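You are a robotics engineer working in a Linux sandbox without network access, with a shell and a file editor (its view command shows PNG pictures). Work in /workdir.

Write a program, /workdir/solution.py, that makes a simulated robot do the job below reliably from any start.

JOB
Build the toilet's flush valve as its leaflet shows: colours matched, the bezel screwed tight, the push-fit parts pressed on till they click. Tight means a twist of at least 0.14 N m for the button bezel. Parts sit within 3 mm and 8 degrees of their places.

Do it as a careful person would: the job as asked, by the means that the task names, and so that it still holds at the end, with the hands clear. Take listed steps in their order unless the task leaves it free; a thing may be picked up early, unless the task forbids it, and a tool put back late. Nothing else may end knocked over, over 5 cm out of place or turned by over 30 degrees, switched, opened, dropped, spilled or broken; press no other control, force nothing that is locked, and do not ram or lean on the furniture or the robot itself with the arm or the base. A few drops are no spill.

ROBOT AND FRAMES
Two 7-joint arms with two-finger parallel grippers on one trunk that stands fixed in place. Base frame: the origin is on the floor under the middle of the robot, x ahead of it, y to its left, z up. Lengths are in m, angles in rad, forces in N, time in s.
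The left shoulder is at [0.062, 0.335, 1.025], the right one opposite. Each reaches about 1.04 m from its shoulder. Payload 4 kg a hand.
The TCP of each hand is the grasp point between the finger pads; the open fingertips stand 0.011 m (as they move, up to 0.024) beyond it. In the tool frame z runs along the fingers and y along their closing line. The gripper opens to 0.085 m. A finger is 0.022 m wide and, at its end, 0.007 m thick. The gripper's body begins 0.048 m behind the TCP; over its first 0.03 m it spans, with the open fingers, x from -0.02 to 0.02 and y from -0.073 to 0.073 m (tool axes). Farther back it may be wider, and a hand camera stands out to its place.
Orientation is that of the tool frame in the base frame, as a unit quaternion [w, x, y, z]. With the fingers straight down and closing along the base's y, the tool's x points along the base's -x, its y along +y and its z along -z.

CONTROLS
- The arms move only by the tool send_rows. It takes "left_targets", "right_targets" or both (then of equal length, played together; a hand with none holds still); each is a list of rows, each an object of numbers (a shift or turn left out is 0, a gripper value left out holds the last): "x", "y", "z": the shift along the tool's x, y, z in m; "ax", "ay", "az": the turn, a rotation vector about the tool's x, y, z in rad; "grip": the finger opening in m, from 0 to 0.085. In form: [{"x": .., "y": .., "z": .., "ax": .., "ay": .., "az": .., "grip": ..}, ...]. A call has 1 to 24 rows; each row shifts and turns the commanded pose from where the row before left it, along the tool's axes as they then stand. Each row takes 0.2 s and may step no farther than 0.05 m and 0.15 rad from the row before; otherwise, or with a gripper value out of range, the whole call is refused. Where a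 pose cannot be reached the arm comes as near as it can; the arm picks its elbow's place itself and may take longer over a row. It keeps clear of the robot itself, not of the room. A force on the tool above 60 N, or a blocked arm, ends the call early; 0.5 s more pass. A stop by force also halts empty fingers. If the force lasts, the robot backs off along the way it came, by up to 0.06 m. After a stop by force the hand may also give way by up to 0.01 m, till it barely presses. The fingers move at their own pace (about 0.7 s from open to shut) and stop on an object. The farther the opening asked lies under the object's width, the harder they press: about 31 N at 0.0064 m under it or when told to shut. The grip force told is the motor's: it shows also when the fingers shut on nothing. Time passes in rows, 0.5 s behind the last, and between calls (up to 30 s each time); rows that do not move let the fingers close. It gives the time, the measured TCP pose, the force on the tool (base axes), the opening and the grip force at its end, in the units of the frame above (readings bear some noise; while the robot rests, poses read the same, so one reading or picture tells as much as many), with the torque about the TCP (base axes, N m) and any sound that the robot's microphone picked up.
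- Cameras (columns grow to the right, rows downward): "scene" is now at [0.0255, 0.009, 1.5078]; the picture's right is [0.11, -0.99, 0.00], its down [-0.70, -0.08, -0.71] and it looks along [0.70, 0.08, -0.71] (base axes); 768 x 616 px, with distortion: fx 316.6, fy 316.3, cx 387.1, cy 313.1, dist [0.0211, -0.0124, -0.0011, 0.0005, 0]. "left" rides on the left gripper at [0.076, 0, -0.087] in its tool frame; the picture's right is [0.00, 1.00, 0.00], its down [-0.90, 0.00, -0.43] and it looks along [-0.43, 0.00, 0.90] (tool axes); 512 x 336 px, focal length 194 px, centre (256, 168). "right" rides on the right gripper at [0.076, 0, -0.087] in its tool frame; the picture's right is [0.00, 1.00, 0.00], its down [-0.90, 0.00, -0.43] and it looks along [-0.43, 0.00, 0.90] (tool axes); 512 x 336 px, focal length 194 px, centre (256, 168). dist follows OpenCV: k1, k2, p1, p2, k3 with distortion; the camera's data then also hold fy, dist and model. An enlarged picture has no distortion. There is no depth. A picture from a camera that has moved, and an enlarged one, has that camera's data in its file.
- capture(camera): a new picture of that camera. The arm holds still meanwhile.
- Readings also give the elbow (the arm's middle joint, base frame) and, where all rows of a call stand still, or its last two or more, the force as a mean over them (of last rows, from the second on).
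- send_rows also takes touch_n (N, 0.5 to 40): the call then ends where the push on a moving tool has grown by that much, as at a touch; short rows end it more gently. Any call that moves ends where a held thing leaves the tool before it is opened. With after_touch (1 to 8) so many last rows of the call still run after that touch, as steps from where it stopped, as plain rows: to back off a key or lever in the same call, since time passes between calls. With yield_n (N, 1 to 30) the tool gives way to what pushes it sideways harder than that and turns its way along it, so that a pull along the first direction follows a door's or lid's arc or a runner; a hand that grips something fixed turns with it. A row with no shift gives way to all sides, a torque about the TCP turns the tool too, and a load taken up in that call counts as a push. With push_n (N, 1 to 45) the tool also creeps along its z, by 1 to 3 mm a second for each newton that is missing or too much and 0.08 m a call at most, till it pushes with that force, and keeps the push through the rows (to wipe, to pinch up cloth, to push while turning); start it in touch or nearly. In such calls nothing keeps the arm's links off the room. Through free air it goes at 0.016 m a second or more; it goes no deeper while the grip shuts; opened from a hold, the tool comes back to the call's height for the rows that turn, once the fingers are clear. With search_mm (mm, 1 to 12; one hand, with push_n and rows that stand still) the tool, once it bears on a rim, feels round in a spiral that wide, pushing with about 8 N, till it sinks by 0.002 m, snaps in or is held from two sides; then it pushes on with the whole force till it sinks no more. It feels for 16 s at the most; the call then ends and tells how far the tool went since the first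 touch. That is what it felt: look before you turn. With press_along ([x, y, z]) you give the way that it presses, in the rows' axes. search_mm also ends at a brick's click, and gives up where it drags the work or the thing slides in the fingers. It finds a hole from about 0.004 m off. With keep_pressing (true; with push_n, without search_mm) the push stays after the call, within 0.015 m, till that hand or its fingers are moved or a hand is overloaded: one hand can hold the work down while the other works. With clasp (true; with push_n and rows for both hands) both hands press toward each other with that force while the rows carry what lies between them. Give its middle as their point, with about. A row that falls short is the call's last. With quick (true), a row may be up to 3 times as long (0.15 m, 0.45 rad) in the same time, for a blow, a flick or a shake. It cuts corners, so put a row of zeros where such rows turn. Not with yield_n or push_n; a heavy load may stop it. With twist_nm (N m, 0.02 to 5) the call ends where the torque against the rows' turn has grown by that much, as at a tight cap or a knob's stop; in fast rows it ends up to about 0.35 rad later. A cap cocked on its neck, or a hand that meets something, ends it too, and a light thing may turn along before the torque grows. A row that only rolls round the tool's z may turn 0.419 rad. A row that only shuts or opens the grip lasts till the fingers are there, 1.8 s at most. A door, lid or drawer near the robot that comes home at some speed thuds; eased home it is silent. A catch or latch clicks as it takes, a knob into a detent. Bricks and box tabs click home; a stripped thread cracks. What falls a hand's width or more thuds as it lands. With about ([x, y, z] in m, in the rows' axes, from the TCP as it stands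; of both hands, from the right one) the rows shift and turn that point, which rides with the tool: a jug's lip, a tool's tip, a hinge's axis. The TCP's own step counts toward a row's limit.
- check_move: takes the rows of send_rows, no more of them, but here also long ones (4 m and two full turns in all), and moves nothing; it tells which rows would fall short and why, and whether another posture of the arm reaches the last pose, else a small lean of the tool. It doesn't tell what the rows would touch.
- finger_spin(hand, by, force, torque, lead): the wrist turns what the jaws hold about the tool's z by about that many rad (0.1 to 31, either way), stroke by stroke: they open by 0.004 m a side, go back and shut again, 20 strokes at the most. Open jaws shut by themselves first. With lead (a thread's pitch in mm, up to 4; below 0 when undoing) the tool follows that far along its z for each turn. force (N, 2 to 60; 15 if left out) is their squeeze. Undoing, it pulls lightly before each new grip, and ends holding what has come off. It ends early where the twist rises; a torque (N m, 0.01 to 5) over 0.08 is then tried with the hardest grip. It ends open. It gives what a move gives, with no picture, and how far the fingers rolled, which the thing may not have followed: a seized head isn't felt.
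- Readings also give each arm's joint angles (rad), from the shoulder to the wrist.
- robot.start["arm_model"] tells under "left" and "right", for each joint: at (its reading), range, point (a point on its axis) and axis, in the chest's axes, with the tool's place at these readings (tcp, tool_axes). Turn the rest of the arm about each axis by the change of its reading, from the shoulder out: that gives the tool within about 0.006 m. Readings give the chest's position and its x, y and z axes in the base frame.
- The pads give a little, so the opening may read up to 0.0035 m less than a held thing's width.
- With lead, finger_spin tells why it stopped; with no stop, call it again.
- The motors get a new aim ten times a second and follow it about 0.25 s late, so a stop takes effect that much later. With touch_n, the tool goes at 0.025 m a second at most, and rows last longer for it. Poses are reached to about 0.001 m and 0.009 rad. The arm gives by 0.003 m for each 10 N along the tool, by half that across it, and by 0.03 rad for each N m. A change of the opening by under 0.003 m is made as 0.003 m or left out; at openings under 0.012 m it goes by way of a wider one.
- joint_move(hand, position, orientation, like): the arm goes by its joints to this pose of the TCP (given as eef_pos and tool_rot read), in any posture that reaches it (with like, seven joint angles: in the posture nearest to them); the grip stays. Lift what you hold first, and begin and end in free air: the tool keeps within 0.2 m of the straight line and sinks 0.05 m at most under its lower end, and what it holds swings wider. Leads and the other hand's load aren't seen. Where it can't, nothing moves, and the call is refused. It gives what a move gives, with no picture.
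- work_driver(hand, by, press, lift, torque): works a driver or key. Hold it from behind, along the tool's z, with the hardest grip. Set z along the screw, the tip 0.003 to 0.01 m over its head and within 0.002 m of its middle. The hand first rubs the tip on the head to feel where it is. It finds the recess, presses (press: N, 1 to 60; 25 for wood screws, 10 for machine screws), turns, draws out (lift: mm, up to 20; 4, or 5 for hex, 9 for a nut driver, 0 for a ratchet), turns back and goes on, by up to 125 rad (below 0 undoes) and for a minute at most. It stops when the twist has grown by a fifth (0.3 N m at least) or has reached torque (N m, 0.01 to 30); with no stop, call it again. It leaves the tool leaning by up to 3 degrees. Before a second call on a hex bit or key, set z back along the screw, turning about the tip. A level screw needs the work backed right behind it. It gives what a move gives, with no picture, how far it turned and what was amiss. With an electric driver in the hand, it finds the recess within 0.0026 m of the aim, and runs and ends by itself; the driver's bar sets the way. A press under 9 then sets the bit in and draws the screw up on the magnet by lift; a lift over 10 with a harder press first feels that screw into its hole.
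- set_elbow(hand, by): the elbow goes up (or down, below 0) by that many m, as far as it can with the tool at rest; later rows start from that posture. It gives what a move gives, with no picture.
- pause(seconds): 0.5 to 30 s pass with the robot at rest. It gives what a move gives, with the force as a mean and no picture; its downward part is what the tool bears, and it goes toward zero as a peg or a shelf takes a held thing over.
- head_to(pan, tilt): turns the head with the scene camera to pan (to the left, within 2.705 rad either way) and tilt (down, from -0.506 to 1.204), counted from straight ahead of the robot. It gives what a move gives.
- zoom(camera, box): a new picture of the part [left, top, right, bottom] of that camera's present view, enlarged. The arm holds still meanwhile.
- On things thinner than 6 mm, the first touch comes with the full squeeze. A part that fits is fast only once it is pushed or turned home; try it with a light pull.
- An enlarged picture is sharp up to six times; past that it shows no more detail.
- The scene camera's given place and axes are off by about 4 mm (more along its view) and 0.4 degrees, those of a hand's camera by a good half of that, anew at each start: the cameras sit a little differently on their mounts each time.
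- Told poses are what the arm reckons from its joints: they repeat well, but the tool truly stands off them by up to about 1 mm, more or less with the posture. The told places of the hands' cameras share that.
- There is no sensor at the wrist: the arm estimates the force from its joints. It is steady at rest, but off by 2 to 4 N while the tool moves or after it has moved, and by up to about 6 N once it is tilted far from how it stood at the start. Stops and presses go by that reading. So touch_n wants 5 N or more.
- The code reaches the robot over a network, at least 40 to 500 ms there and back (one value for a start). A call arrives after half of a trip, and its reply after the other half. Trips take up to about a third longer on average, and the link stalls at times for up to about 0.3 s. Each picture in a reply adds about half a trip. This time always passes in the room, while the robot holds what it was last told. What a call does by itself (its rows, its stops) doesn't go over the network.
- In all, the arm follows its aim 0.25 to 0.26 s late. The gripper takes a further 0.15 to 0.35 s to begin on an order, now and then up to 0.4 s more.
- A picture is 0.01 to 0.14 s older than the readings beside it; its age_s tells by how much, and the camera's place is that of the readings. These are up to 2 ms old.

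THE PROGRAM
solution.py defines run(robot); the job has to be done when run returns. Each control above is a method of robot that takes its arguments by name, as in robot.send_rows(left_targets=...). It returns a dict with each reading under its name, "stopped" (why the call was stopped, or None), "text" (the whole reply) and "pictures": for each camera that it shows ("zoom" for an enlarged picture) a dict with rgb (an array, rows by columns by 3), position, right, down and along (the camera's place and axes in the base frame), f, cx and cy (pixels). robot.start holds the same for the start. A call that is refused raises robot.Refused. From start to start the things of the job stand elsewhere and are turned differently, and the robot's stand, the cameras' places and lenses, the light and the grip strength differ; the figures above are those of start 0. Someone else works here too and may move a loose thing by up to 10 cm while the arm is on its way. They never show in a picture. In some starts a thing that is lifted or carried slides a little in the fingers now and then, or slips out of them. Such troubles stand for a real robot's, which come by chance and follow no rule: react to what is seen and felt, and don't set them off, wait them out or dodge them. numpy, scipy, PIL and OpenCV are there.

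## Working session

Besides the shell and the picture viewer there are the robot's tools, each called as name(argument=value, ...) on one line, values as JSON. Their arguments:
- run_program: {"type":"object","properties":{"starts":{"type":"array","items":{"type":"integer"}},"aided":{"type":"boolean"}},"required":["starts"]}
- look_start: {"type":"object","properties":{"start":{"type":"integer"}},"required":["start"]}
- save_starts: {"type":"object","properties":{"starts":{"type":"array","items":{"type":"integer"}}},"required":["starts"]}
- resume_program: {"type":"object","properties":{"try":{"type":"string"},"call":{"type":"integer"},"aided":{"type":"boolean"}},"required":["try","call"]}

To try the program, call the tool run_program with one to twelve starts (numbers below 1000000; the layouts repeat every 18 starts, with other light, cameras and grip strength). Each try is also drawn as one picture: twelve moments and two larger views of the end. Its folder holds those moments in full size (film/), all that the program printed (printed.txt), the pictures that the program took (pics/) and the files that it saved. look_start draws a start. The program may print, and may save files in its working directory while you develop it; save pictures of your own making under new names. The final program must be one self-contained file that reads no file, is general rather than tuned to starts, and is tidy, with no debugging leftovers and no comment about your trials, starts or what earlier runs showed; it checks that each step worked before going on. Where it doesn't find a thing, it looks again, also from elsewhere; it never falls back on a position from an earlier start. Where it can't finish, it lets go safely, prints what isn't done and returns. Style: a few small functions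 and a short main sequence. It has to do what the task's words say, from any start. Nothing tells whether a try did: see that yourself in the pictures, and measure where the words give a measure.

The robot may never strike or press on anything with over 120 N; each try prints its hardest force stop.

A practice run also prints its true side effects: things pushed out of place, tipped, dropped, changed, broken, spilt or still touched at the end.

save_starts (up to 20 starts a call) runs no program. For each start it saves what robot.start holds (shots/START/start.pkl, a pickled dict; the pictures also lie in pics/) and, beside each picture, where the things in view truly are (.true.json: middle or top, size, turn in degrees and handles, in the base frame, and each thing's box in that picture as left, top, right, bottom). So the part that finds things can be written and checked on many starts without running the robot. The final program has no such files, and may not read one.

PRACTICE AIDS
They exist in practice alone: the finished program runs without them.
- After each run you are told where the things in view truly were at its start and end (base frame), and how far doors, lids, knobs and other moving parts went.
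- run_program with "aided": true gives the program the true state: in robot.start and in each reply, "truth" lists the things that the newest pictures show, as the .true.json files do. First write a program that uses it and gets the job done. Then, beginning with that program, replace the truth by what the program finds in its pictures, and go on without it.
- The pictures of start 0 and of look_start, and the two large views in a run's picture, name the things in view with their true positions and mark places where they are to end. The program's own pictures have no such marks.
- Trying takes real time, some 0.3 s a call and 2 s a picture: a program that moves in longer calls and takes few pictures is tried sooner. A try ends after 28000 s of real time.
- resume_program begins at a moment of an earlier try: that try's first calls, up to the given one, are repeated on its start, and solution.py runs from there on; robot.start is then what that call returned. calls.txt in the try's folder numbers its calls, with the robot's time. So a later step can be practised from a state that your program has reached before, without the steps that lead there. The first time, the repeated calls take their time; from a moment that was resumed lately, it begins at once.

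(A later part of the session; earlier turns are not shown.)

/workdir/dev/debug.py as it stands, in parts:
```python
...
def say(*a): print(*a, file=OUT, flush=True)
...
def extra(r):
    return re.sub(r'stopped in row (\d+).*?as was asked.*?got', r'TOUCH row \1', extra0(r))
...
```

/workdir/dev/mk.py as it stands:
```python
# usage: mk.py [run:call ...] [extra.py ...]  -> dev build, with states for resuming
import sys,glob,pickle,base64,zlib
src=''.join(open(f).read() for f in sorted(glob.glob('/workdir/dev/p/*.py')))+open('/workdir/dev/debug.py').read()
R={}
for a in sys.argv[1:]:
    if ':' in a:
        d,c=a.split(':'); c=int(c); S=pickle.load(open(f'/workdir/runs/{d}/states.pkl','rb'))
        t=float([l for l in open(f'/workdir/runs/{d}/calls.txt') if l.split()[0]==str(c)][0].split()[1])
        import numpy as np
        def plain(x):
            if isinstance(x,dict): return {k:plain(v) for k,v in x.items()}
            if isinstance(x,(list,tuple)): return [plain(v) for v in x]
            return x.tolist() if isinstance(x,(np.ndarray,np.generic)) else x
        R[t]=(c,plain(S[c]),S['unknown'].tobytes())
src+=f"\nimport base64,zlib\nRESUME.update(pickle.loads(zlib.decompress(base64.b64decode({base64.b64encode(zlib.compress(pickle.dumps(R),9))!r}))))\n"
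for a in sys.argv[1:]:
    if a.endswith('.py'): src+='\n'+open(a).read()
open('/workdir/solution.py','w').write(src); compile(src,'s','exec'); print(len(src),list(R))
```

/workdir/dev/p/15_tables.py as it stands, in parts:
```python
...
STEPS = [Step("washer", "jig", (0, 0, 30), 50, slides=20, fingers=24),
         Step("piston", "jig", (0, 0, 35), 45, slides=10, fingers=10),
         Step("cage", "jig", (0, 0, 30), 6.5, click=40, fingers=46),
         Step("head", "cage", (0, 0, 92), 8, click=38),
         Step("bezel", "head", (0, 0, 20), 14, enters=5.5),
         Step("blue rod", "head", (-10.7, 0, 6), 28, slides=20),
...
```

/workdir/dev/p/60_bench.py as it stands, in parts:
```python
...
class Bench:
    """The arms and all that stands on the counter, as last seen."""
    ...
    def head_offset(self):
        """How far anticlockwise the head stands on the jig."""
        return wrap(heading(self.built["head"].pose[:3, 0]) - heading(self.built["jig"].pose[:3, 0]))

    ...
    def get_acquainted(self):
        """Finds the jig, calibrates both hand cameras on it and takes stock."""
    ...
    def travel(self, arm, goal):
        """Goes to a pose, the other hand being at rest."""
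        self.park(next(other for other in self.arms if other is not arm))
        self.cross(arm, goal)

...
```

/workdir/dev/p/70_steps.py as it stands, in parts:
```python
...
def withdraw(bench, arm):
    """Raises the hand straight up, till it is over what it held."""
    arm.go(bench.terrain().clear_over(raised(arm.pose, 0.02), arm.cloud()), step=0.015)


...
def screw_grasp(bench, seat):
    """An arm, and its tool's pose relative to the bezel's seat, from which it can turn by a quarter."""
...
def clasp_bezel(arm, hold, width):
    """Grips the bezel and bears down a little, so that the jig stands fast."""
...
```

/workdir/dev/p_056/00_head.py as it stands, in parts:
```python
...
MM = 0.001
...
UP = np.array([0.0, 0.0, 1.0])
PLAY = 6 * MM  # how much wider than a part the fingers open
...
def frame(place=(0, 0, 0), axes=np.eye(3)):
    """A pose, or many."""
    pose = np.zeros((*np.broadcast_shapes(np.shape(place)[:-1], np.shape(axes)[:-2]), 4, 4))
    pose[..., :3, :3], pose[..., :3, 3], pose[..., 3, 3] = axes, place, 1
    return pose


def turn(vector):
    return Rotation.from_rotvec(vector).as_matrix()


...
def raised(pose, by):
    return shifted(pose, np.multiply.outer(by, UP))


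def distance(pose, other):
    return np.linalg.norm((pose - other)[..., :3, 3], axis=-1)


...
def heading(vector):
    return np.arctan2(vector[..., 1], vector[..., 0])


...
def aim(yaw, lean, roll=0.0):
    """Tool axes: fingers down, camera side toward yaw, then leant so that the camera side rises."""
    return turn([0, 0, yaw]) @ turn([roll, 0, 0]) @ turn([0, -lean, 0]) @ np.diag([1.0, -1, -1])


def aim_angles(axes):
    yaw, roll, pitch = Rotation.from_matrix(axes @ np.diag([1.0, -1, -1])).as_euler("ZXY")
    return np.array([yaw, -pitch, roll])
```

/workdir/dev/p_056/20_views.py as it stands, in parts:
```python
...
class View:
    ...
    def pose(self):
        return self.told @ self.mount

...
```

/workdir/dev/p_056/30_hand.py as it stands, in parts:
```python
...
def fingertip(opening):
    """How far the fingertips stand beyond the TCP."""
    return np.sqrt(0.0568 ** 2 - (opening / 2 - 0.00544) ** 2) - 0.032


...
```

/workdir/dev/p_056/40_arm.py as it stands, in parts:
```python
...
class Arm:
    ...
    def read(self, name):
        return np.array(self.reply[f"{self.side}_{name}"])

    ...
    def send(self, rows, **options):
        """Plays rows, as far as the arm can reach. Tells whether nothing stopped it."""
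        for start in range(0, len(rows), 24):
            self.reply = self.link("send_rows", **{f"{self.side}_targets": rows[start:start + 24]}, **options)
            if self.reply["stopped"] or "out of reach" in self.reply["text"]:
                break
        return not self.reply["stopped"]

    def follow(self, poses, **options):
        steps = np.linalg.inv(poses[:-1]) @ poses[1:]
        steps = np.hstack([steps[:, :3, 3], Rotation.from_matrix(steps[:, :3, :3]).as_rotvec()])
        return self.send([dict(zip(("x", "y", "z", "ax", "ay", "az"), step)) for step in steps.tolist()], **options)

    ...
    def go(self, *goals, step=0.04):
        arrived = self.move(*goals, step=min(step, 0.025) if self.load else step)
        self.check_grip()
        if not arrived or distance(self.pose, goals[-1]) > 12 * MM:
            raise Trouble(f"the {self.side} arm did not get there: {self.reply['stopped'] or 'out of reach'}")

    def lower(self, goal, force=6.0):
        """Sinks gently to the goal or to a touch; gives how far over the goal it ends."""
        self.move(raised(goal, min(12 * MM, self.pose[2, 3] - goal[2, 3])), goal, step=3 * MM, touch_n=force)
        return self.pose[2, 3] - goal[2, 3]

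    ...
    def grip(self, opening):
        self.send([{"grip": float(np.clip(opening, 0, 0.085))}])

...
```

```bash
cd /workdir; sed -n '95,127p' runs/041_start9/log.txt | cut -c1-110; sed -n '418,456p' runs/041_start9/calls.txt | tr '\n' ';'; grep -l "finger_spin" runs/*/calls.txt
```

```text
    turn 90 free offset 5.8 true [81.0, 79.0, 73.0] f[ 2. -4.  4.]
    turn 90 free offset 5.7 true [-8.0, 79.0, 73.0] f[ 2. -3.  4.]
    turn 90 free offset 5.9 true [-97.0, 79.0, 73.0] f[-1. -0.  3.]
    turn 90 free offset 5.9 true [173.0, 79.0, 73.0] f[-0. -2.  5.]
    turn 90 free offset 5.7 true [84.0, 79.0, 73.0] f[-1. -2.  2.]
    turn 90 free offset 5.9 true [-6.0, 79.0, 73.0] f[ 2. -2.  4.]
    turn 54 free offset 5.7 true [-59.0, 79.0, 73.0] f[1. 0. 6.]
    turn 10  offset 5.7 true [-69.0, 79.0, 73.0] f[ 1. -0.  5.]
    turn 10  offset 5.8 true [-79.0, 79.0, 73.0] f[ 2. -1.  5.]
    turn 10  offset 6.0 true [-89.0, 79.0, 73.0] f[-1.  1.  5.]
    turn 6  offset 5.6 true [-95.0, 79.0, 73.0] f[2. 0. 6.]
    turn 10  offset 6.0 true [-105.0, 79.0, 73.0] f[-0. -3.  3.]
    turn 10  offset 5.8 true [-115.0, 79.0, 73.0] f[-0. -2.  4.]
    turn 10  offset 6.0 true [-125.0, 79.0, 73.0] f[-1. -2.  4.]
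    turn 10  offset 5.6 true [-135.0, 79.0, 73.0] f[ 2. -3.  4.]
    turn 10  offset 5.5 true [-145.0, 79.0, 73.0] f[ 2. -2.  5.]
    turn 10  offset 5.6 true [-155.0, 79.0, 73.0] f[ 1. -2.  6.]
    turn 10  offset 5.8 true [-165.0, 79.0, 73.0] f[ 1. -1.  4.]
    turn 10  offset 6.0 true [-175.0, 79.0, 73.0] f[ 2. -2.  6.]
    turn 10  offset 5.8 true [175.0, 79.0, 73.0] f[ 1. -2.  6.]
    turn 10  offset 6.0 true [166.0, 79.0, 73.0] f[-0. -3.  5.]
    turn 10  offset 5.9 true [155.0, 79.0, 73.0] f[-0. -2.  3.]
    turn 10  offset 6.1 true [145.0, 79.0, 73.0] f[-0. -2.  4.]
    turn 10  offset 5.5 true [135.0, 79.0, 73.0] f[ 0. -2.  4.]
    turn 10  offset 5.5 true [125.0, 79.0, 73.0] f[ 2. -3.  3.]
    turn 10  offset 5.7 true [115.0, 79.0, 73.0] f[ 0. -2.  5.]
    turn 10  offset 5.8 true [105.0, 79.0, 73.0] f[ 1. -2.  5.]
    turn 10  offset 4.9 true [95.0, 78.0, 73.0] f[ 0. -3.  4.]
    turn 9  offset 2.8 true [86.0, 76.0, 73.0] f[-0. -3.  4.]
    turn 7  offset -0.4 true [79.0, 73.0, 73.0] f[ 1. -2.  4.]
    pic96 see_jig jig like 0.57 moved [-0.1 -0.2  0. ] err[-0.  -0.8  0.2] tilt 0.0/0 yaw 73.2/73.0
    pic97 see_seated bezel like 0.76 moved [-0.3 -0.   0.3] err[-0.3 -0.8  0.1] tilt 0.2/0
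  rise 0.3
418 660.2 s send_rows;419 661.2 s pause;420 661.3 s zoom;421 662.4 s send_rows;422 663.5 s pause;423 663.5 s zoom;424 664.6 s send_rows;425 665.7 s pause;426 665.8 s zoom;427 666.9 s send_rows;428 667.9 s pause;429 668.0 s zoom;430 669.1 s send_rows;431 670.2 s pause;432 670.2 s zoom;433 671.4 s send_rows;434 672.4 s pause;435 672.5 s zoom;436 673.6 s send_rows;437 674.7 s pause;438 674.7 s zoom;439 675.8 s send_rows;440 676.9 s pause;441 677.0 s zoom;442 678.3 s send_rows;443 682.1 s send_rows;444 682.9 s send_rows;445 684.8 s send_rows;446 685.5 s send_rows;447 686.5 s send_rows;448 687.6 s pause;449 687.7 s zoom;450 689.4 s send_rows;451 690.6 s send_rows;452 692.3 s send_rows;453 693.4 s pause;454 693.4 s zoom;455 694.8 s pause;456 694.9 s zoom;runs/010_start8/calls.txt
runs/046_start9/calls.txt
```

```bash
cd /workdir; cat > dev/exp10.py <<'E'
def _run(robot):
    t0 = robot.start['time_s']; bench = Bench(robot); bench.get_acquainted()
    arm = min(bench.arms, key=lambda a: distance(a.pose, bench.built['bezel'].pose)); width = 0.057
    arm.grip(width + 2 * PLAY); arm.go(raised(arm.pose, 0.03))
    seat = frame(bench.built['bezel'].pose[:3, 3] + 12 * MM * UP, aim(heading(bench.built['bezel'].pose[:3, 3] - arm.shoulder) + 0.8, 0))
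    seat = raised(seat, fingertip(width) - 8 * MM)
    arm.go(raised(seat, 0.03)); arm.go(seat, step=0.01); arm.go(seat)
    def truth():
        T = {t['name']: t['yaw'] for t in bench.link('capture', camera=arm.side)['truth']}; watch_head(bench, arm, 0.03)
        return f"rel {T['button bezel'] - T['valve head']:.0f} head {T['valve head']} jig {T['flush valve outlet']} off {np.degrees(bench.head_offset()):.1f}"
    def tq(s=2):
        arm.reply = bench.link('pause', seconds=s); return arm.read('wrist_torque')[2].round(3)
    say('begin', truth(), tq(), tq())
    if t0 > 667:
        for t in 0.05, 0.1, 0.14, 0.14, 0.14, 0.2, 0.2, 0.2, 0.3, 0.3, 0.5:
            r = bench.link('finger_spin', hand=arm.side, by=1.2, force=20, torque=t, lead=2.0); arm.reply = r; say('spin', t, extra(r), truth())
    else:
        arm.grip(width - 8 * MM); say('gripped', tq(), tq())
        for k in range(26):
            arm.send([dict(az=0.4 if k == 0 else 0.052)] ); a = arm.read('wrist_torque')[2]; say('step', k, a, tq(0.5), tq(), tq(), truth())
        arm.grip(width + 2 * PLAY); say('released', tq(), tq(), truth())
    withdraw(bench, arm)
watch_head = _watch
E
python dev/mk.py 041_start9:456 dev/exp10.py
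```

```text
124085 [694.9]
```

resume_program(try="041_start9", call=429, aided=true)

```text
start 9: the program ran to its end; ended at 832 s after 59 calls; force stops 0; side effects: none; picture: runs/058_start9/film.png
truly, at the start (base frame, m): flush valve outlet middle [0.603, 0.029, 0.876], turned 73.0 degrees; seal washer middle [0.572, 0.279, 0.843], turned -89.0 degrees; lift piston middle [0.674, 0.365, 0.873], turned -89.0 degrees; blue float middle [0.596, -0.268, 0.854], turned 12.0 degrees; blue push rod middle [0.689, -0.273, 0.852], turned -118.0 degrees; green float middle [0.609, -0.2, 0.847], turned -90.0 degrees; green push rod middle [0.544, -0.38, 0.852], turned 107.0 degrees; valve cage middle [0.685, 0.438, 0.86], turned 45.0 degrees; valve head middle [0.571, 0.449, 0.849], turned -89.0 degrees; button bezel middle [0.563, 0.367, 0.841], turned 87.0 degrees; overflow tube middle [0.674, 0.28, 0.879], turned -89.0 degrees; overflow funnel middle [0.672, -0.22, 0.85], turned -28.0 degrees; float stop middle [0.552, -0.215, 0.838], turned -90.0 degrees; float stop middle [0.589, -0.131, 0.834], turned 116.0 degrees; large flush button middle [0.675, -0.399, 0.842], turned -79.0 degrees; small flush button middle [0.611, -0.375, 0.842], turned -114.0 degrees
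truly, at the end (base frame, m): flush valve outlet middle [0.604, 0.029, 0.876], turned 73.0 degrees; lift piston middle [0.604, 0.028, 0.904], turned -127.0 degrees; blue float middle [0.596, -0.268, 0.854], turned 12.0 degrees; blue push rod middle [0.689, -0.273, 0.852], turned -118.0 degrees; green float middle [0.609, -0.2, 0.847], turned -90.0 degrees; green push rod middle [0.544, -0.38, 0.852], turned 107.0 degrees; valve cage middle [0.604, 0.029, 0.908], turned 64.0 degrees; valve head middle [0.604, 0.029, 0.967], turned 47.0 degrees; button bezel middle [0.604, 0.029, 0.979], turned 51.0 degrees; overflow tube middle [0.674, 0.28, 0.879], turned -89.0 degrees; overflow funnel middle [0.672, -0.22, 0.85], turned -28.0 degrees; float stop middle [0.552, -0.215, 0.838], turned -90.0 degrees; float stop middle [0.589, -0.131, 0.834], turned 116.0 degrees; large flush button middle [0.675, -0.399, 0.842], turned -79.0 degrees; small flush button middle [0.611, -0.375, 0.842], turned -114.0 degrees; silver ring middle [0.78, -0.04, 0.832], turned -90.0 degrees
MB 210 cpu 2 pics 12 last
```

resume_program(try="041_start9", call=426, aided=true)

```text
start 9: the program ran to its end; ended at 915 s after 206 calls; force stops 0; side effects: none; picture: runs/059_start9/film.png
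truly, at the start (base frame, m): flush valve outlet middle [0.603, 0.029, 0.876], turned 73.0 degrees; seal washer middle [0.572, 0.279, 0.843], turned -89.0 degrees; lift piston middle [0.674, 0.365, 0.873], turned -89.0 degrees; blue float middle [0.596, -0.268, 0.854], turned 12.0 degrees; blue push rod middle [0.689, -0.273, 0.852], turned -118.0 degrees; green float middle [0.609, -0.2, 0.847], turned -90.0 degrees; green push rod middle [0.544, -0.38, 0.852], turned 107.0 degrees; valve cage middle [0.685, 0.438, 0.86], turned 45.0 degrees; valve head middle [0.571, 0.449, 0.849], turned -89.0 degrees; button bezel middle [0.563, 0.367, 0.841], turned 87.0 degrees; overflow tube middle [0.674, 0.28, 0.879], turned -89.0 degrees; overflow funnel middle [0.672, -0.22, 0.85], turned -28.0 degrees; float stop middle [0.552, -0.215, 0.838], turned -90.0 degrees; float stop middle [0.589, -0.131, 0.834], turned 116.0 degrees; large flush button middle [0.675, -0.399, 0.842], turned -79.0 degrees; small flush button middle [0.611, -0.375, 0.842], turned -114.0 degrees
truly, at the end (base frame, m): flush valve outlet middle [0.603, 0.028, 0.876], turned 73.0 degrees; lift piston middle [0.604, 0.028, 0.904], turned -127.0 degrees; blue float middle [0.596, -0.268, 0.854], turned 12.0 degrees; blue push rod middle [0.689, -0.273, 0.852], turned -118.0 degrees; green float middle [0.609, -0.2, 0.847], turned -90.0 degrees; green push rod middle [0.544, -0.38, 0.852], turned 107.0 degrees; valve cage middle [0.603, 0.028, 0.908], turned 65.0 degrees; valve head middle [0.603, 0.028, 0.967], turned 36.0 degrees; button bezel middle [0.603, 0.028, 0.979], turned 37.0 degrees; overflow tube middle [0.674, 0.28, 0.879], turned -89.0 degrees; overflow funnel middle [0.672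, -0.22, 0.85], turned -28.0 degrees; float stop middle [0.552, -0.215, 0.838], turned -90.0 degrees; float stop middle [0.589, -0.131, 0.834], turned 116.0 degrees; large flush button middle [0.675, -0.399, 0.842], turned -79.0 degrees; small flush button middle [0.611, -0.375, 0.842], turned -114.0 degrees; silver ring middle [0.78, -0.04, 0.832], turned -90.0 degrees
MB 219 cpu 5 pics 28 last
```

```bash
cd /workdir; for d in $(ls -d runs/05[89]* runs/06* 2>/dev/null); do echo $d; grep -v "pic" $d/log.txt | cut -c1-220; done
```

```text
runs/058_start9
begin rel 46 head 79.0 jig 73.0 off 6.0 0.15 0.14
spin 0.05 fingers rolled: 0.314 | strokes: 2 | stopped: the twist at the wrist rose to the torque asked for rel 26 head 79.0 jig 73.0 off 5.9
spin 0.1 fingers rolled: 0.035 | strokes: 2 | stopped: the twist at the wrist rose to the torque asked for rel 17 head 79.0 jig 73.0 off 5.9
spin 0.14 fingers rolled: 0.035 | strokes: 2 | stopped: the twist at the wrist rose to the torque asked for rel 13 head 78.0 jig 73.0 off 4.7
spin 0.14 fingers rolled: 0.035 | strokes: 2 | stopped: the twist at the wrist rose to the torque asked for rel 11 head 77.0 jig 73.0 off 3.5
spin 0.14 fingers rolled: 0.0 | strokes: 2 | stopped: the twist at the wrist rose to the torque asked for rel 10 head 75.0 jig 73.0 off 2.2
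spin 0.2 fingers rolled: 0.017 | strokes: 2 | stopped: the twist at the wrist rose to the torque asked for rel 7 head 73.0 jig 73.0 off 0.1
spin 0.2 fingers rolled: 0.035 | strokes: 2 | stopped: the twist at the wrist rose to the torque asked for rel 4 head 71.0 jig 73.0 off -2.2
spin 0.2 fingers rolled: 0.035 | strokes: 2 | stopped: the twist at the wrist rose to the torque asked for rel 4 head 67.0 jig 73.0 off -5.7
spin 0.3 fingers rolled: 0.035 | strokes: 2 | stopped: the twist at the wrist rose to the torque asked for rel 1 head 61.0 jig 73.0 off -12.4
spin 0.3 fingers rolled: 0.035 | strokes: 2 | stopped: the twist at the wrist rose to the torque asked for rel 1 head 53.0 jig 73.0 off -19.8
spin 0.5 fingers rolled: 0.122 | strokes: 2 | stopped: the twist at the wrist rose to the torque asked for rel 4 head 47.0 jig 73.0 off -26.3
runs/059_start9
begin rel 55 head 79.0 jig 73.0 off 6.0 0.23 0.25
gripped 0.25 0.27
step 0 0.02 -0.02 0.01 0.0 rel 32 head 79.0 jig 73.0 off 6.0
step 1 0.21 0.19 0.19 0.2 rel 30 head 79.0 jig 73.0 off 6.0
step 2 0.22 0.21 0.21 0.19 rel 27 head 79.0 jig 73.0 off 5.9
step 3 0.16 0.15 0.15 0.16 rel 24 head 79.0 jig 73.0 off 5.9
step 4 0.17 0.18 0.17 0.18 rel 21 head 79.0 jig 73.0 off 5.7
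step 5 0.15 0.13 0.12 0.12 rel 19 head 78.0 jig 73.0 off 5.0
step 6 0.27 0.26 0.27 0.25 rel 17 head 77.0 jig 73.0 off 4.0
step 7 0.18 0.18 0.17 0.19 rel 15 head 76.0 jig 73.0 off 2.7
step 8 0.46 0.43 0.43 0.44 rel 14 head 74.0 jig 73.0 off 1.3
step 9 0.2 0.19 0.2 0.17 rel 12 head 73.0 jig 73.0 off -0.3
step 10 0.16 0.13 0.12 0.13 rel 11 head 71.0 jig 73.0 off -2.3
step 11 0.2 0.19 0.2 0.18 rel 10 head 69.0 jig 73.0 off -4.1
step 12 0.27 0.25 0.22 0.24 rel 9 head 67.0 jig 73.0 off -6.1
step 13 0.01 0.01 0.0 -0.01 rel 8 head 65.0 jig 73.0 off -8.1
step 14 0.12 0.11 0.1 0.09 rel 7 head 63.0 jig 73.0 off -10.3
step 15 0.15 0.14 0.13 0.12 rel 6 head 61.0 jig 73.0 off -12.1
step 16 0.3 0.3 0.28 0.26 rel 5 head 59.0 jig 73.0 off -14.4
step 17 0.02 0.01 0.0 0.02 rel 5 head 56.0 jig 73.0 off -16.6
step 18 -0.01 0.0 -0.03 -0.02 rel 3 head 55.0 jig 73.0 off -18.6
step 19 0.13 0.11 0.09 0.12 rel 2 head 53.0 jig 73.0 off -20.6
step 20 0.27 0.25 0.25 0.23 rel 2 head 50.0 jig 73.0 off -22.7
step 21 0.03 -0.02 -0.02 0.0 rel 1 head 48.0 jig 73.0 off -25.1
step 22 0.32 0.3 0.31 0.31 rel 1 head 45.0 jig 73.0 off -28.0
step 23 0.17 0.13 0.13 0.14 rel 1 head 42.0 jig 73.0 off -31.1
step 24 0.23 0.21 0.23 0.21 rel 1 head 39.0 jig 73.0 off -34.0
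step 25 0.22 0.19 0.2 0.19 rel 1 head 36.0 jig 73.0 off -37.0
released 0.01 0.01 rel 1 head 36.0 jig 73.0 off -37.0
```

```bash
cd /workdir; cat > dev/exp11.py <<'E'
def _run(robot):
    t0 = robot.start['time_s']; bench = Bench(robot); bench.get_acquainted()
    width = 0.057; arm = min(bench.arms, key=lambda a: distance(a.pose, bench.built['bezel'].pose))
    arm.grip(width + 2 * PLAY); arm.go(raised(arm.pose, 0.03))
    over = lambda: frame(bench.seat(STEPS[4]).pose[:3, 3] + 3 * MM * UP)
    arm, hold, width = screw_grasp(bench, over()); say('hold', aim_angles(hold[:3, :3]).round(2))
    bench.travel(arm, raised(over() @ hold, 0.035)); arm.lower(over() @ hold); clasp_bezel(arm, over() @ hold, width)
    def truth():
        T = {t['name']: t['yaw'] for t in bench.link('capture', camera=arm.side)['truth']}; watch_head(bench, arm, 0)
        return f"rel {T['button bezel'] - T['valve head']:.0f} head {T['valve head']} jig {T['flush valve outlet']} off {np.degrees(bench.head_offset()):.1f}"
    def by(deg, rows):
        arm.follow(frame(axes=turn(np.outer(np.linspace(0, np.radians(deg), rows + 1), -UP))) @ hold); say('by', deg, rows, truth())
    say('begin', truth())
    for rep in range(4):
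        for k in range(12):
            o = np.degrees(bench.head_offset())
            by(round(float(np.clip(o + 4.3, 3, 8.5)), 1), 1)
            if np.degrees(bench.head_offset()) < -3.3: break
        say('back')
        by(-5, (20, 10, 5, 3)[rep]); by(-5, (20, 10, 5, 3)[rep])
        by(-8.5, 1); by(-25.5 - 2 * rep, 4)
        say('again')
        d = np.degrees(bench.head_offset()) - 5.5
    arm.grip(width + 2 * PLAY); withdraw(bench, arm)
watch_head = _watch
E
python dev/mk.py 041_start9:456 dev/exp11.py
```

```text
124043 [694.9]
```

resume_program(try="041_start9", call=429, aided=true)

```text
start 9: the program ran to its end; ended at 801 s after 180 calls; force stops 0; side effects: none; picture: runs/060_start9/film.png
truly, at the start (base frame, m): flush valve outlet middle [0.603, 0.029, 0.876], turned 73.0 degrees; seal washer middle [0.572, 0.279, 0.843], turned -89.0 degrees; lift piston middle [0.674, 0.365, 0.873], turned -89.0 degrees; blue float middle [0.596, -0.268, 0.854], turned 12.0 degrees; blue push rod middle [0.689, -0.273, 0.852], turned -118.0 degrees; green float middle [0.609, -0.2, 0.847], turned -90.0 degrees; green push rod middle [0.544, -0.38, 0.852], turned 107.0 degrees; valve cage middle [0.685, 0.438, 0.86], turned 45.0 degrees; valve head middle [0.571, 0.449, 0.849], turned -89.0 degrees; button bezel middle [0.563, 0.367, 0.841], turned 87.0 degrees; overflow tube middle [0.674, 0.28, 0.879], turned -89.0 degrees; overflow funnel middle [0.672, -0.22, 0.85], turned -28.0 degrees; float stop middle [0.552, -0.215, 0.838], turned -90.0 degrees; float stop middle [0.589, -0.131, 0.834], turned 116.0 degrees; large flush button middle [0.675, -0.399, 0.842], turned -79.0 degrees; small flush button middle [0.611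, -0.375, 0.842], turned -114.0 degrees
truly, at the end (base frame, m): flush valve outlet middle [0.604, 0.029, 0.876], turned 73.0 degrees; lift piston middle [0.604, 0.028, 0.904], turned -126.0 degrees; blue float middle [0.596, -0.268, 0.854], turned 12.0 degrees; blue push rod middle [0.689, -0.273, 0.852], turned -118.0 degrees; green float middle [0.609, -0.2, 0.847], turned -90.0 degrees; green push rod middle [0.544, -0.38, 0.852], turned 107.0 degrees; valve cage middle [0.604, 0.029, 0.908], turned 72.0 degrees; valve head middle [0.604, 0.029, 0.968], turned 117.0 degrees; button bezel middle [0.604, 0.029, 0.98], turned 118.0 degrees; overflow tube middle [0.674, 0.28, 0.879], turned -89.0 degrees; overflow funnel middle [0.672, -0.22, 0.85], turned -28.0 degrees; float stop middle [0.552, -0.215, 0.838], turned -90.0 degrees; float stop middle [0.589, -0.131, 0.834], turned 116.0 degrees; large flush button middle [0.675, -0.399, 0.842], turned -79.0 degrees; small flush button middle [0.611, -0.375, 0.842], turned -114.0 degrees; silver ring middle [0.78, -0.04, 0.832], turned -90.0 degrees
MB 217 cpu 16 pics 42 last
```

```bash
cd /workdir; grep -v "pic" runs/060_start9/log.txt | cut -c1-160
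```

```text
hold [0.17 0.3  0.  ]
    [464] t680 lower<_run {'touch_n': 6.0} z166.2 w69.1 f[ 1.5 -0.6  1.3] tq0.11 
begin rel 46 head 79.0 jig 73.0 off 5.8
by 8.5 1 rel 38 head 79.0 jig 73.0 off 6.1
by 8.5 1 rel 29 head 79.0 jig 73.0 off 5.9
by 8.5 1 rel 21 head 79.0 jig 73.0 off 6.1
by 8.5 1 rel 13 head 78.0 jig 73.0 off 5.1
by 8.5 1 rel 7 head 76.0 jig 73.0 off 2.9
by 7.2 1 rel 1 head 74.0 jig 73.0 off 0.6
by 4.9 1 rel 1 head 70.0 jig 73.0 off -3.4
back
by -5 20 rel 2 head 73.0 jig 73.0 off 0.0
    [503] t710 by<_run  z167.2 w57.2 f[ 0.  -1.9  3.6] tq-0.02 heard: pop
by -5 20 rel 1 head 79.0 jig 73.0 off 4.6
by -8.5 1 rel 1 head 87.0 jig 73.0 off 12.3
by -25.5 4 rel 1 head 113.0 jig 73.0 off 38.9
again
by 8.5 1 rel 1 head 105.0 jig 73.0 off 30.9
by 8.5 1 rel 1 head 96.0 jig 73.0 off 23.7
by 8.5 1 rel 1 head 88.0 jig 73.0 off 15.3
by 8.5 1 rel 1 head 79.0 jig 73.0 off 6.5
by 8.5 1 rel 1 head 70.0 jig 73.0 off -2.3
by 3.0 1 rel 1 head 67.0 jig 73.0 off -5.5
back
by -5 10 rel 1 head 72.0 jig 73.0 off -2.5
by -5 10 rel 1 head 77.0 jig 73.0 off 2.8
by -8.5 1 rel 1 head 86.0 jig 73.0 off 10.8
by -27.5 4 rel 1 head 113.0 jig 73.0 off 39.7
again
by 8.5 1 rel 1 head 105.0 jig 73.0 off 32.5
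by 8.5 1 rel 1 head 96.0 jig 73.0 off 22.6
by 8.5 1 rel 1 head 88.0 jig 73.0 off 15.5
by 8.5 1 rel 1 head 79.0 jig 73.0 off 6.8
by 8.5 1 rel 1 head 71.0 jig 73.0 off -1.7
by 3.0 1 rel 1 head 68.0 jig 73.0 off -5.3
back
by -5 5 rel 1 head 73.0 jig 73.0 off -1.7
by -5 5 rel 1 head 78.0 jig 73.0 off 3.3
by -8.5 1 rel 1 head 86.0 jig 73.0 off 11.5
by -29.5 4 rel 1 head 116.0 jig 73.0 off 43.2
again
by 8.5 1 rel 1 head 107.0 jig 73.0 off 34.3
by 8.5 1 rel 1 head 99.0 jig 73.0 off 24.9
by 8.5 1 rel 1 head 91.0 jig 73.0 off 18.1
by 8.5 1 rel 1 head 82.0 jig 73.0 off 9.5
by 8.5 1 rel 1 head 74.0 jig 73.0 off 1.4
by 5.7 1 rel 1 head 68.0 jig 73.0 off -4.8
back
by -5 3 rel 1 head 73.0 jig 73.0 off -0.5
by -5 3 rel 1 head 77.0 jig 73.0 off 3.2
by -8.5 1 rel 1 head 86.0 jig 73.0 off 11.1
by -31.5 4 rel 1 head 117.0 jig 73.0 off 44.9
again
```

```bash
cd /workdir; ls dev/p; wc -l dev/p/*.py; cat dev/ed.py; cat dev/mk.py
```

```text
00_head.py
10_shapes.py
15_tables.py
20_views.py
25_survey.py
27_find.py
30_hand.py
40_arm.py
50_terrain.py
60_bench.py
70_steps.py
   85 dev/p/00_head.py
  166 dev/p/10_shapes.py
   99 dev/p/15_tables.py
  222 dev/p/20_views.py
  105 dev/p/25_survey.py
   36 dev/p/27_find.py
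   61 dev/p/30_hand.py
  203 dev/p/40_arm.py
  112 dev/p/50_terrain.py
  172 dev/p/60_bench.py
  412 dev/p/70_steps.py
 1673 total
def sub(f,a,b,n=1):
    s=open(f'/workdir/dev/p/{f}').read(); assert a in s,(f,a); open(f'/workdir/dev/p/{f}','w').write(s.replace(a,b,n))
def cut(f,a,b,new):
    """replace from marker a up to (not including) marker b (None: end)"""
    s=open(f'/workdir/dev/p/{f}').read(); i=s.index(a); j=len(s) if b is None else s.index(b,i+1); open(f'/workdir/dev/p/{f}','w').write(s[:i]+new+s[j:])
# usage: mk.py [run:call ...] [extra.py ...]  -> dev build, with states for resuming
import sys,glob,pickle,base64,zlib
src=''.join(open(f).read() for f in sorted(glob.glob('/workdir/dev/p/*.py')))+open('/workdir/dev/debug.py').read()
R={}
for a in sys.argv[1:]:
    if ':' in a:
        d,c=a.split(':'); c=int(c); S=pickle.load(open(f'/workdir/runs/{d}/states.pkl','rb'))
        t=float([l for l in open(f'/workdir/runs/{d}/calls.txt') if l.split()[0]==str(c)][0].split()[1])
        import numpy as np
        def plain(x):
            if isinstance(x,dict): return {k:plain(v) for k,v in x.items()}
            if isinstance(x,(list,tuple)): return [plain(v) for v in x]
            return x.tolist() if isinstance(x,(np.ndarray,np.generic)) else x
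        R[t]=(c,plain(S[c]),S['unknown'].tobytes())
src+=f"\nimport base64,zlib\nRESUME.update(pickle.loads(zlib.decompress(base64.b64decode({base64.b64encode(zlib.compress(pickle.dumps(R),9))!r}))))\n"
for a in sys.argv[1:]:
    if a.endswith('.py'): src+='\n'+open(a).read()
open('/workdir/solution.py','w').write(src); compile(src,'s','exec'); print(len(src),list(R))
```

```bash
cd /workdir; grep -n "def stroke" -r dev/p; diff -r dev/p dev/p_056 | head -300
```

```text
dev/p/70_steps.py:244:def stroke(bench, arm, hold, free):
diff -r dev/p/15_tables.py dev/p_056/15_tables.py
70,73c70,72
<     enters: float = 2.5   # once it has sunk this far past the mouth, it is on its way
<     slides: float = 0     # from this far over its seat it slides home by itself
<     click: int = 0        # the most that a push fit is pressed with
<     fingers: float = 0    # how far apart the fingers press on its top
---
>     slides: float = 0    # from this far over its seat it slides home by itself
>     click: int = 0       # the most that a push fit is pressed with
>     fingers: float = 0   # how far apart the fingers press on its top
85c84
<          Step("bezel", "head", (0, 0, 20), 14, enters=5.5),
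---
>          Step("bezel", "head", (0, 0, 20), 14),
99c98
< HEAD_LIMIT = np.radians(7)      # how far the head may end off its heading
---
> HEAD_LIMIT = np.radians(6)      # how far the head may end off its heading
diff -r dev/p/60_bench.py dev/p_056/60_bench.py
13c13
<         self.floor, self.unknown, self.mishaps, self.tight = None, None, 0, False
---
>         self.floor, self.unknown, self.mishaps = None, None, 0
diff -r dev/p/70_steps.py dev/p_056/70_steps.py
101d100
<     doubt *= 1.6 if step.part == "bezel" else 1  # it may sit cocked
112,118d110
< def rings_match(head, view):
<     """Whether the head's blue ring looks bluer than its green one, as it does even in glare."""
<     rings = (carry(head.pose, shape.skin(4 * MM)[0]) for shape in head.shapes[1:])
<     blue, green = (view.sample(view.image, points[None])[0].mean(0) for points in rings)
<     return (blue - green) @ [0, -1, 1] > 0.04
< 
< 
122,130c114,120
<     view, best = arm.look(screens[0].cloud(), 6 * MM), (0, head)
<     for angle, span in (doubt, np.degrees(doubt) + 8), *((k * np.pi / 6, 18) for k in range(12)):
<         seen = locate(head.at(head.pose @ frame(axes=turn(-UP * angle))), [view], [4, 4, 0, 0, 0, span], screens)
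<         best = max(best, (edge_likeness(seen, [view], screens) * rings_match(seen, view), seen), key=first)
<         if best[0] > 0.5:
<             break
<     if best[0] < 0.35:
<         raise Trouble("the head does not show under it")
<     bench.note("head", best[1])
---
>     views = [arm.look(screens[0].cloud(), 6 * MM)]
>     for angles, span in ([doubt], np.degrees(doubt) + 8), (np.arange(12) * np.pi / 6, 18):
>         for angle in angles:
>             seen = locate(head.at(head.pose @ frame(axes=turn(-UP * angle))), views, [4, 4, 0, 0, 0, span], screens)
>             if likeness(seen, views, screens) > 0.38:
>                 return bench.note("head", seen)
>     raise Trouble("the head does not show under it")
172c162
<         if depth > step.enters * MM:
---
>         if depth > 2.5 * MM:
254c244
<         room = (before + HEAD_LIMIT) % (2 * np.pi) - 0.047
---
>         room = (before + HEAD_LIMIT) % (2 * np.pi) - 0.03
270,280c260,261
< def clasp_bezel(arm, hold, width):
<     """Grips the bezel and bears down a little, so that the jig stands fast."""
<     arm.go(hold)
<     arm.grip(width - 8 * MM)
<     if abs(arm.opening - width) > 4.5 * MM:
<         raise Trouble("the fingers do not hold it")
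<     arm.follow(np.array([hold, raised(hold, -3 * MM)]))
< 
< 
< def screw(bench, step, free):
<     """Screws the bezel on, stroke by stroke, till it is tight and the head stands at its heading."""
---
> def screw(bench, step):
>     """Screws the bezel tight, bearing down a little so that the jig stands fast."""
283a265
>     free = (min(inspect(bench, step), THREAD) - 1.2 * MM) / PITCH * 2 * np.pi
289,295c271,278
<     offsets, done = [bench.head_offset()], 0
<     while not (bench.tight and abs(offsets[-1]) < HEAD_LIMIT):
<         if len(offsets) > 24:
<             raise Trouble("it does not get tight")
<         arm.go(*over_seat() @ arc(hold, done, 0)[1:])
<         clasp_bezel(arm, over_seat() @ hold, width)
<         done, bench.tight = stroke(bench, arm, hold, free)
---
>     offsets = [bench.head_offset()]
>     for _ in range(24):
>         arm.go(over_seat() @ hold)
>         arm.grip(width - 8 * MM)
>         if abs(arm.opening - width) > 4.5 * MM:
>             raise Trouble("the fingers do not hold it")
>         arm.follow(np.array([hold, raised(hold, -3 * MM)]))
>         done, tight = stroke(bench, arm, hold, free)
301,313c284,289
<     withdraw(bench, arm)
<     if np.ptp(np.unwrap(offsets)) > 0.35:
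<         raise Trouble("the head went far round, and the jig may have turned along")
< 
< 
< def tighten(bench, step, fresh):
<     """Tightens the bezel on a head that is clicked in. Only a freshly placed one is sure of its free turns."""
<     if bench.link.clicks < 0:
<         inspect(bench, step)
<         press_on_top(bench, next(each for each in STEPS if each.name == step.onto))
<         bench.link.clicks = 0
<     free = (min(inspect(bench, step), THREAD) - 1.2 * MM) / PITCH * 2 * np.pi
<     screw(bench, step, free if fresh else 0)
---
>         if tight and np.ptp(np.unwrap(offsets)) > 0.35:
>             raise Trouble("the head went far round, and the jig may have turned along")
>         if tight:
>             return withdraw(bench, arm)
>         arm.go(*over_seat() @ arc(hold, done, 0)[1:])
>     raise Trouble("it does not get tight")
332,333c308
<     fresh = step.name not in bench.built
<     if fresh:
---
>     if step.name not in bench.built:
336c311,315
<         tighten(bench, step, fresh)
---
>         if bench.link.clicks < 0:
>             inspect(bench, step)
>             press_on_top(bench, next(each for each in STEPS if each.name == step.onto))
>             bench.link.clicks = 0
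>         screw(bench, step)
```

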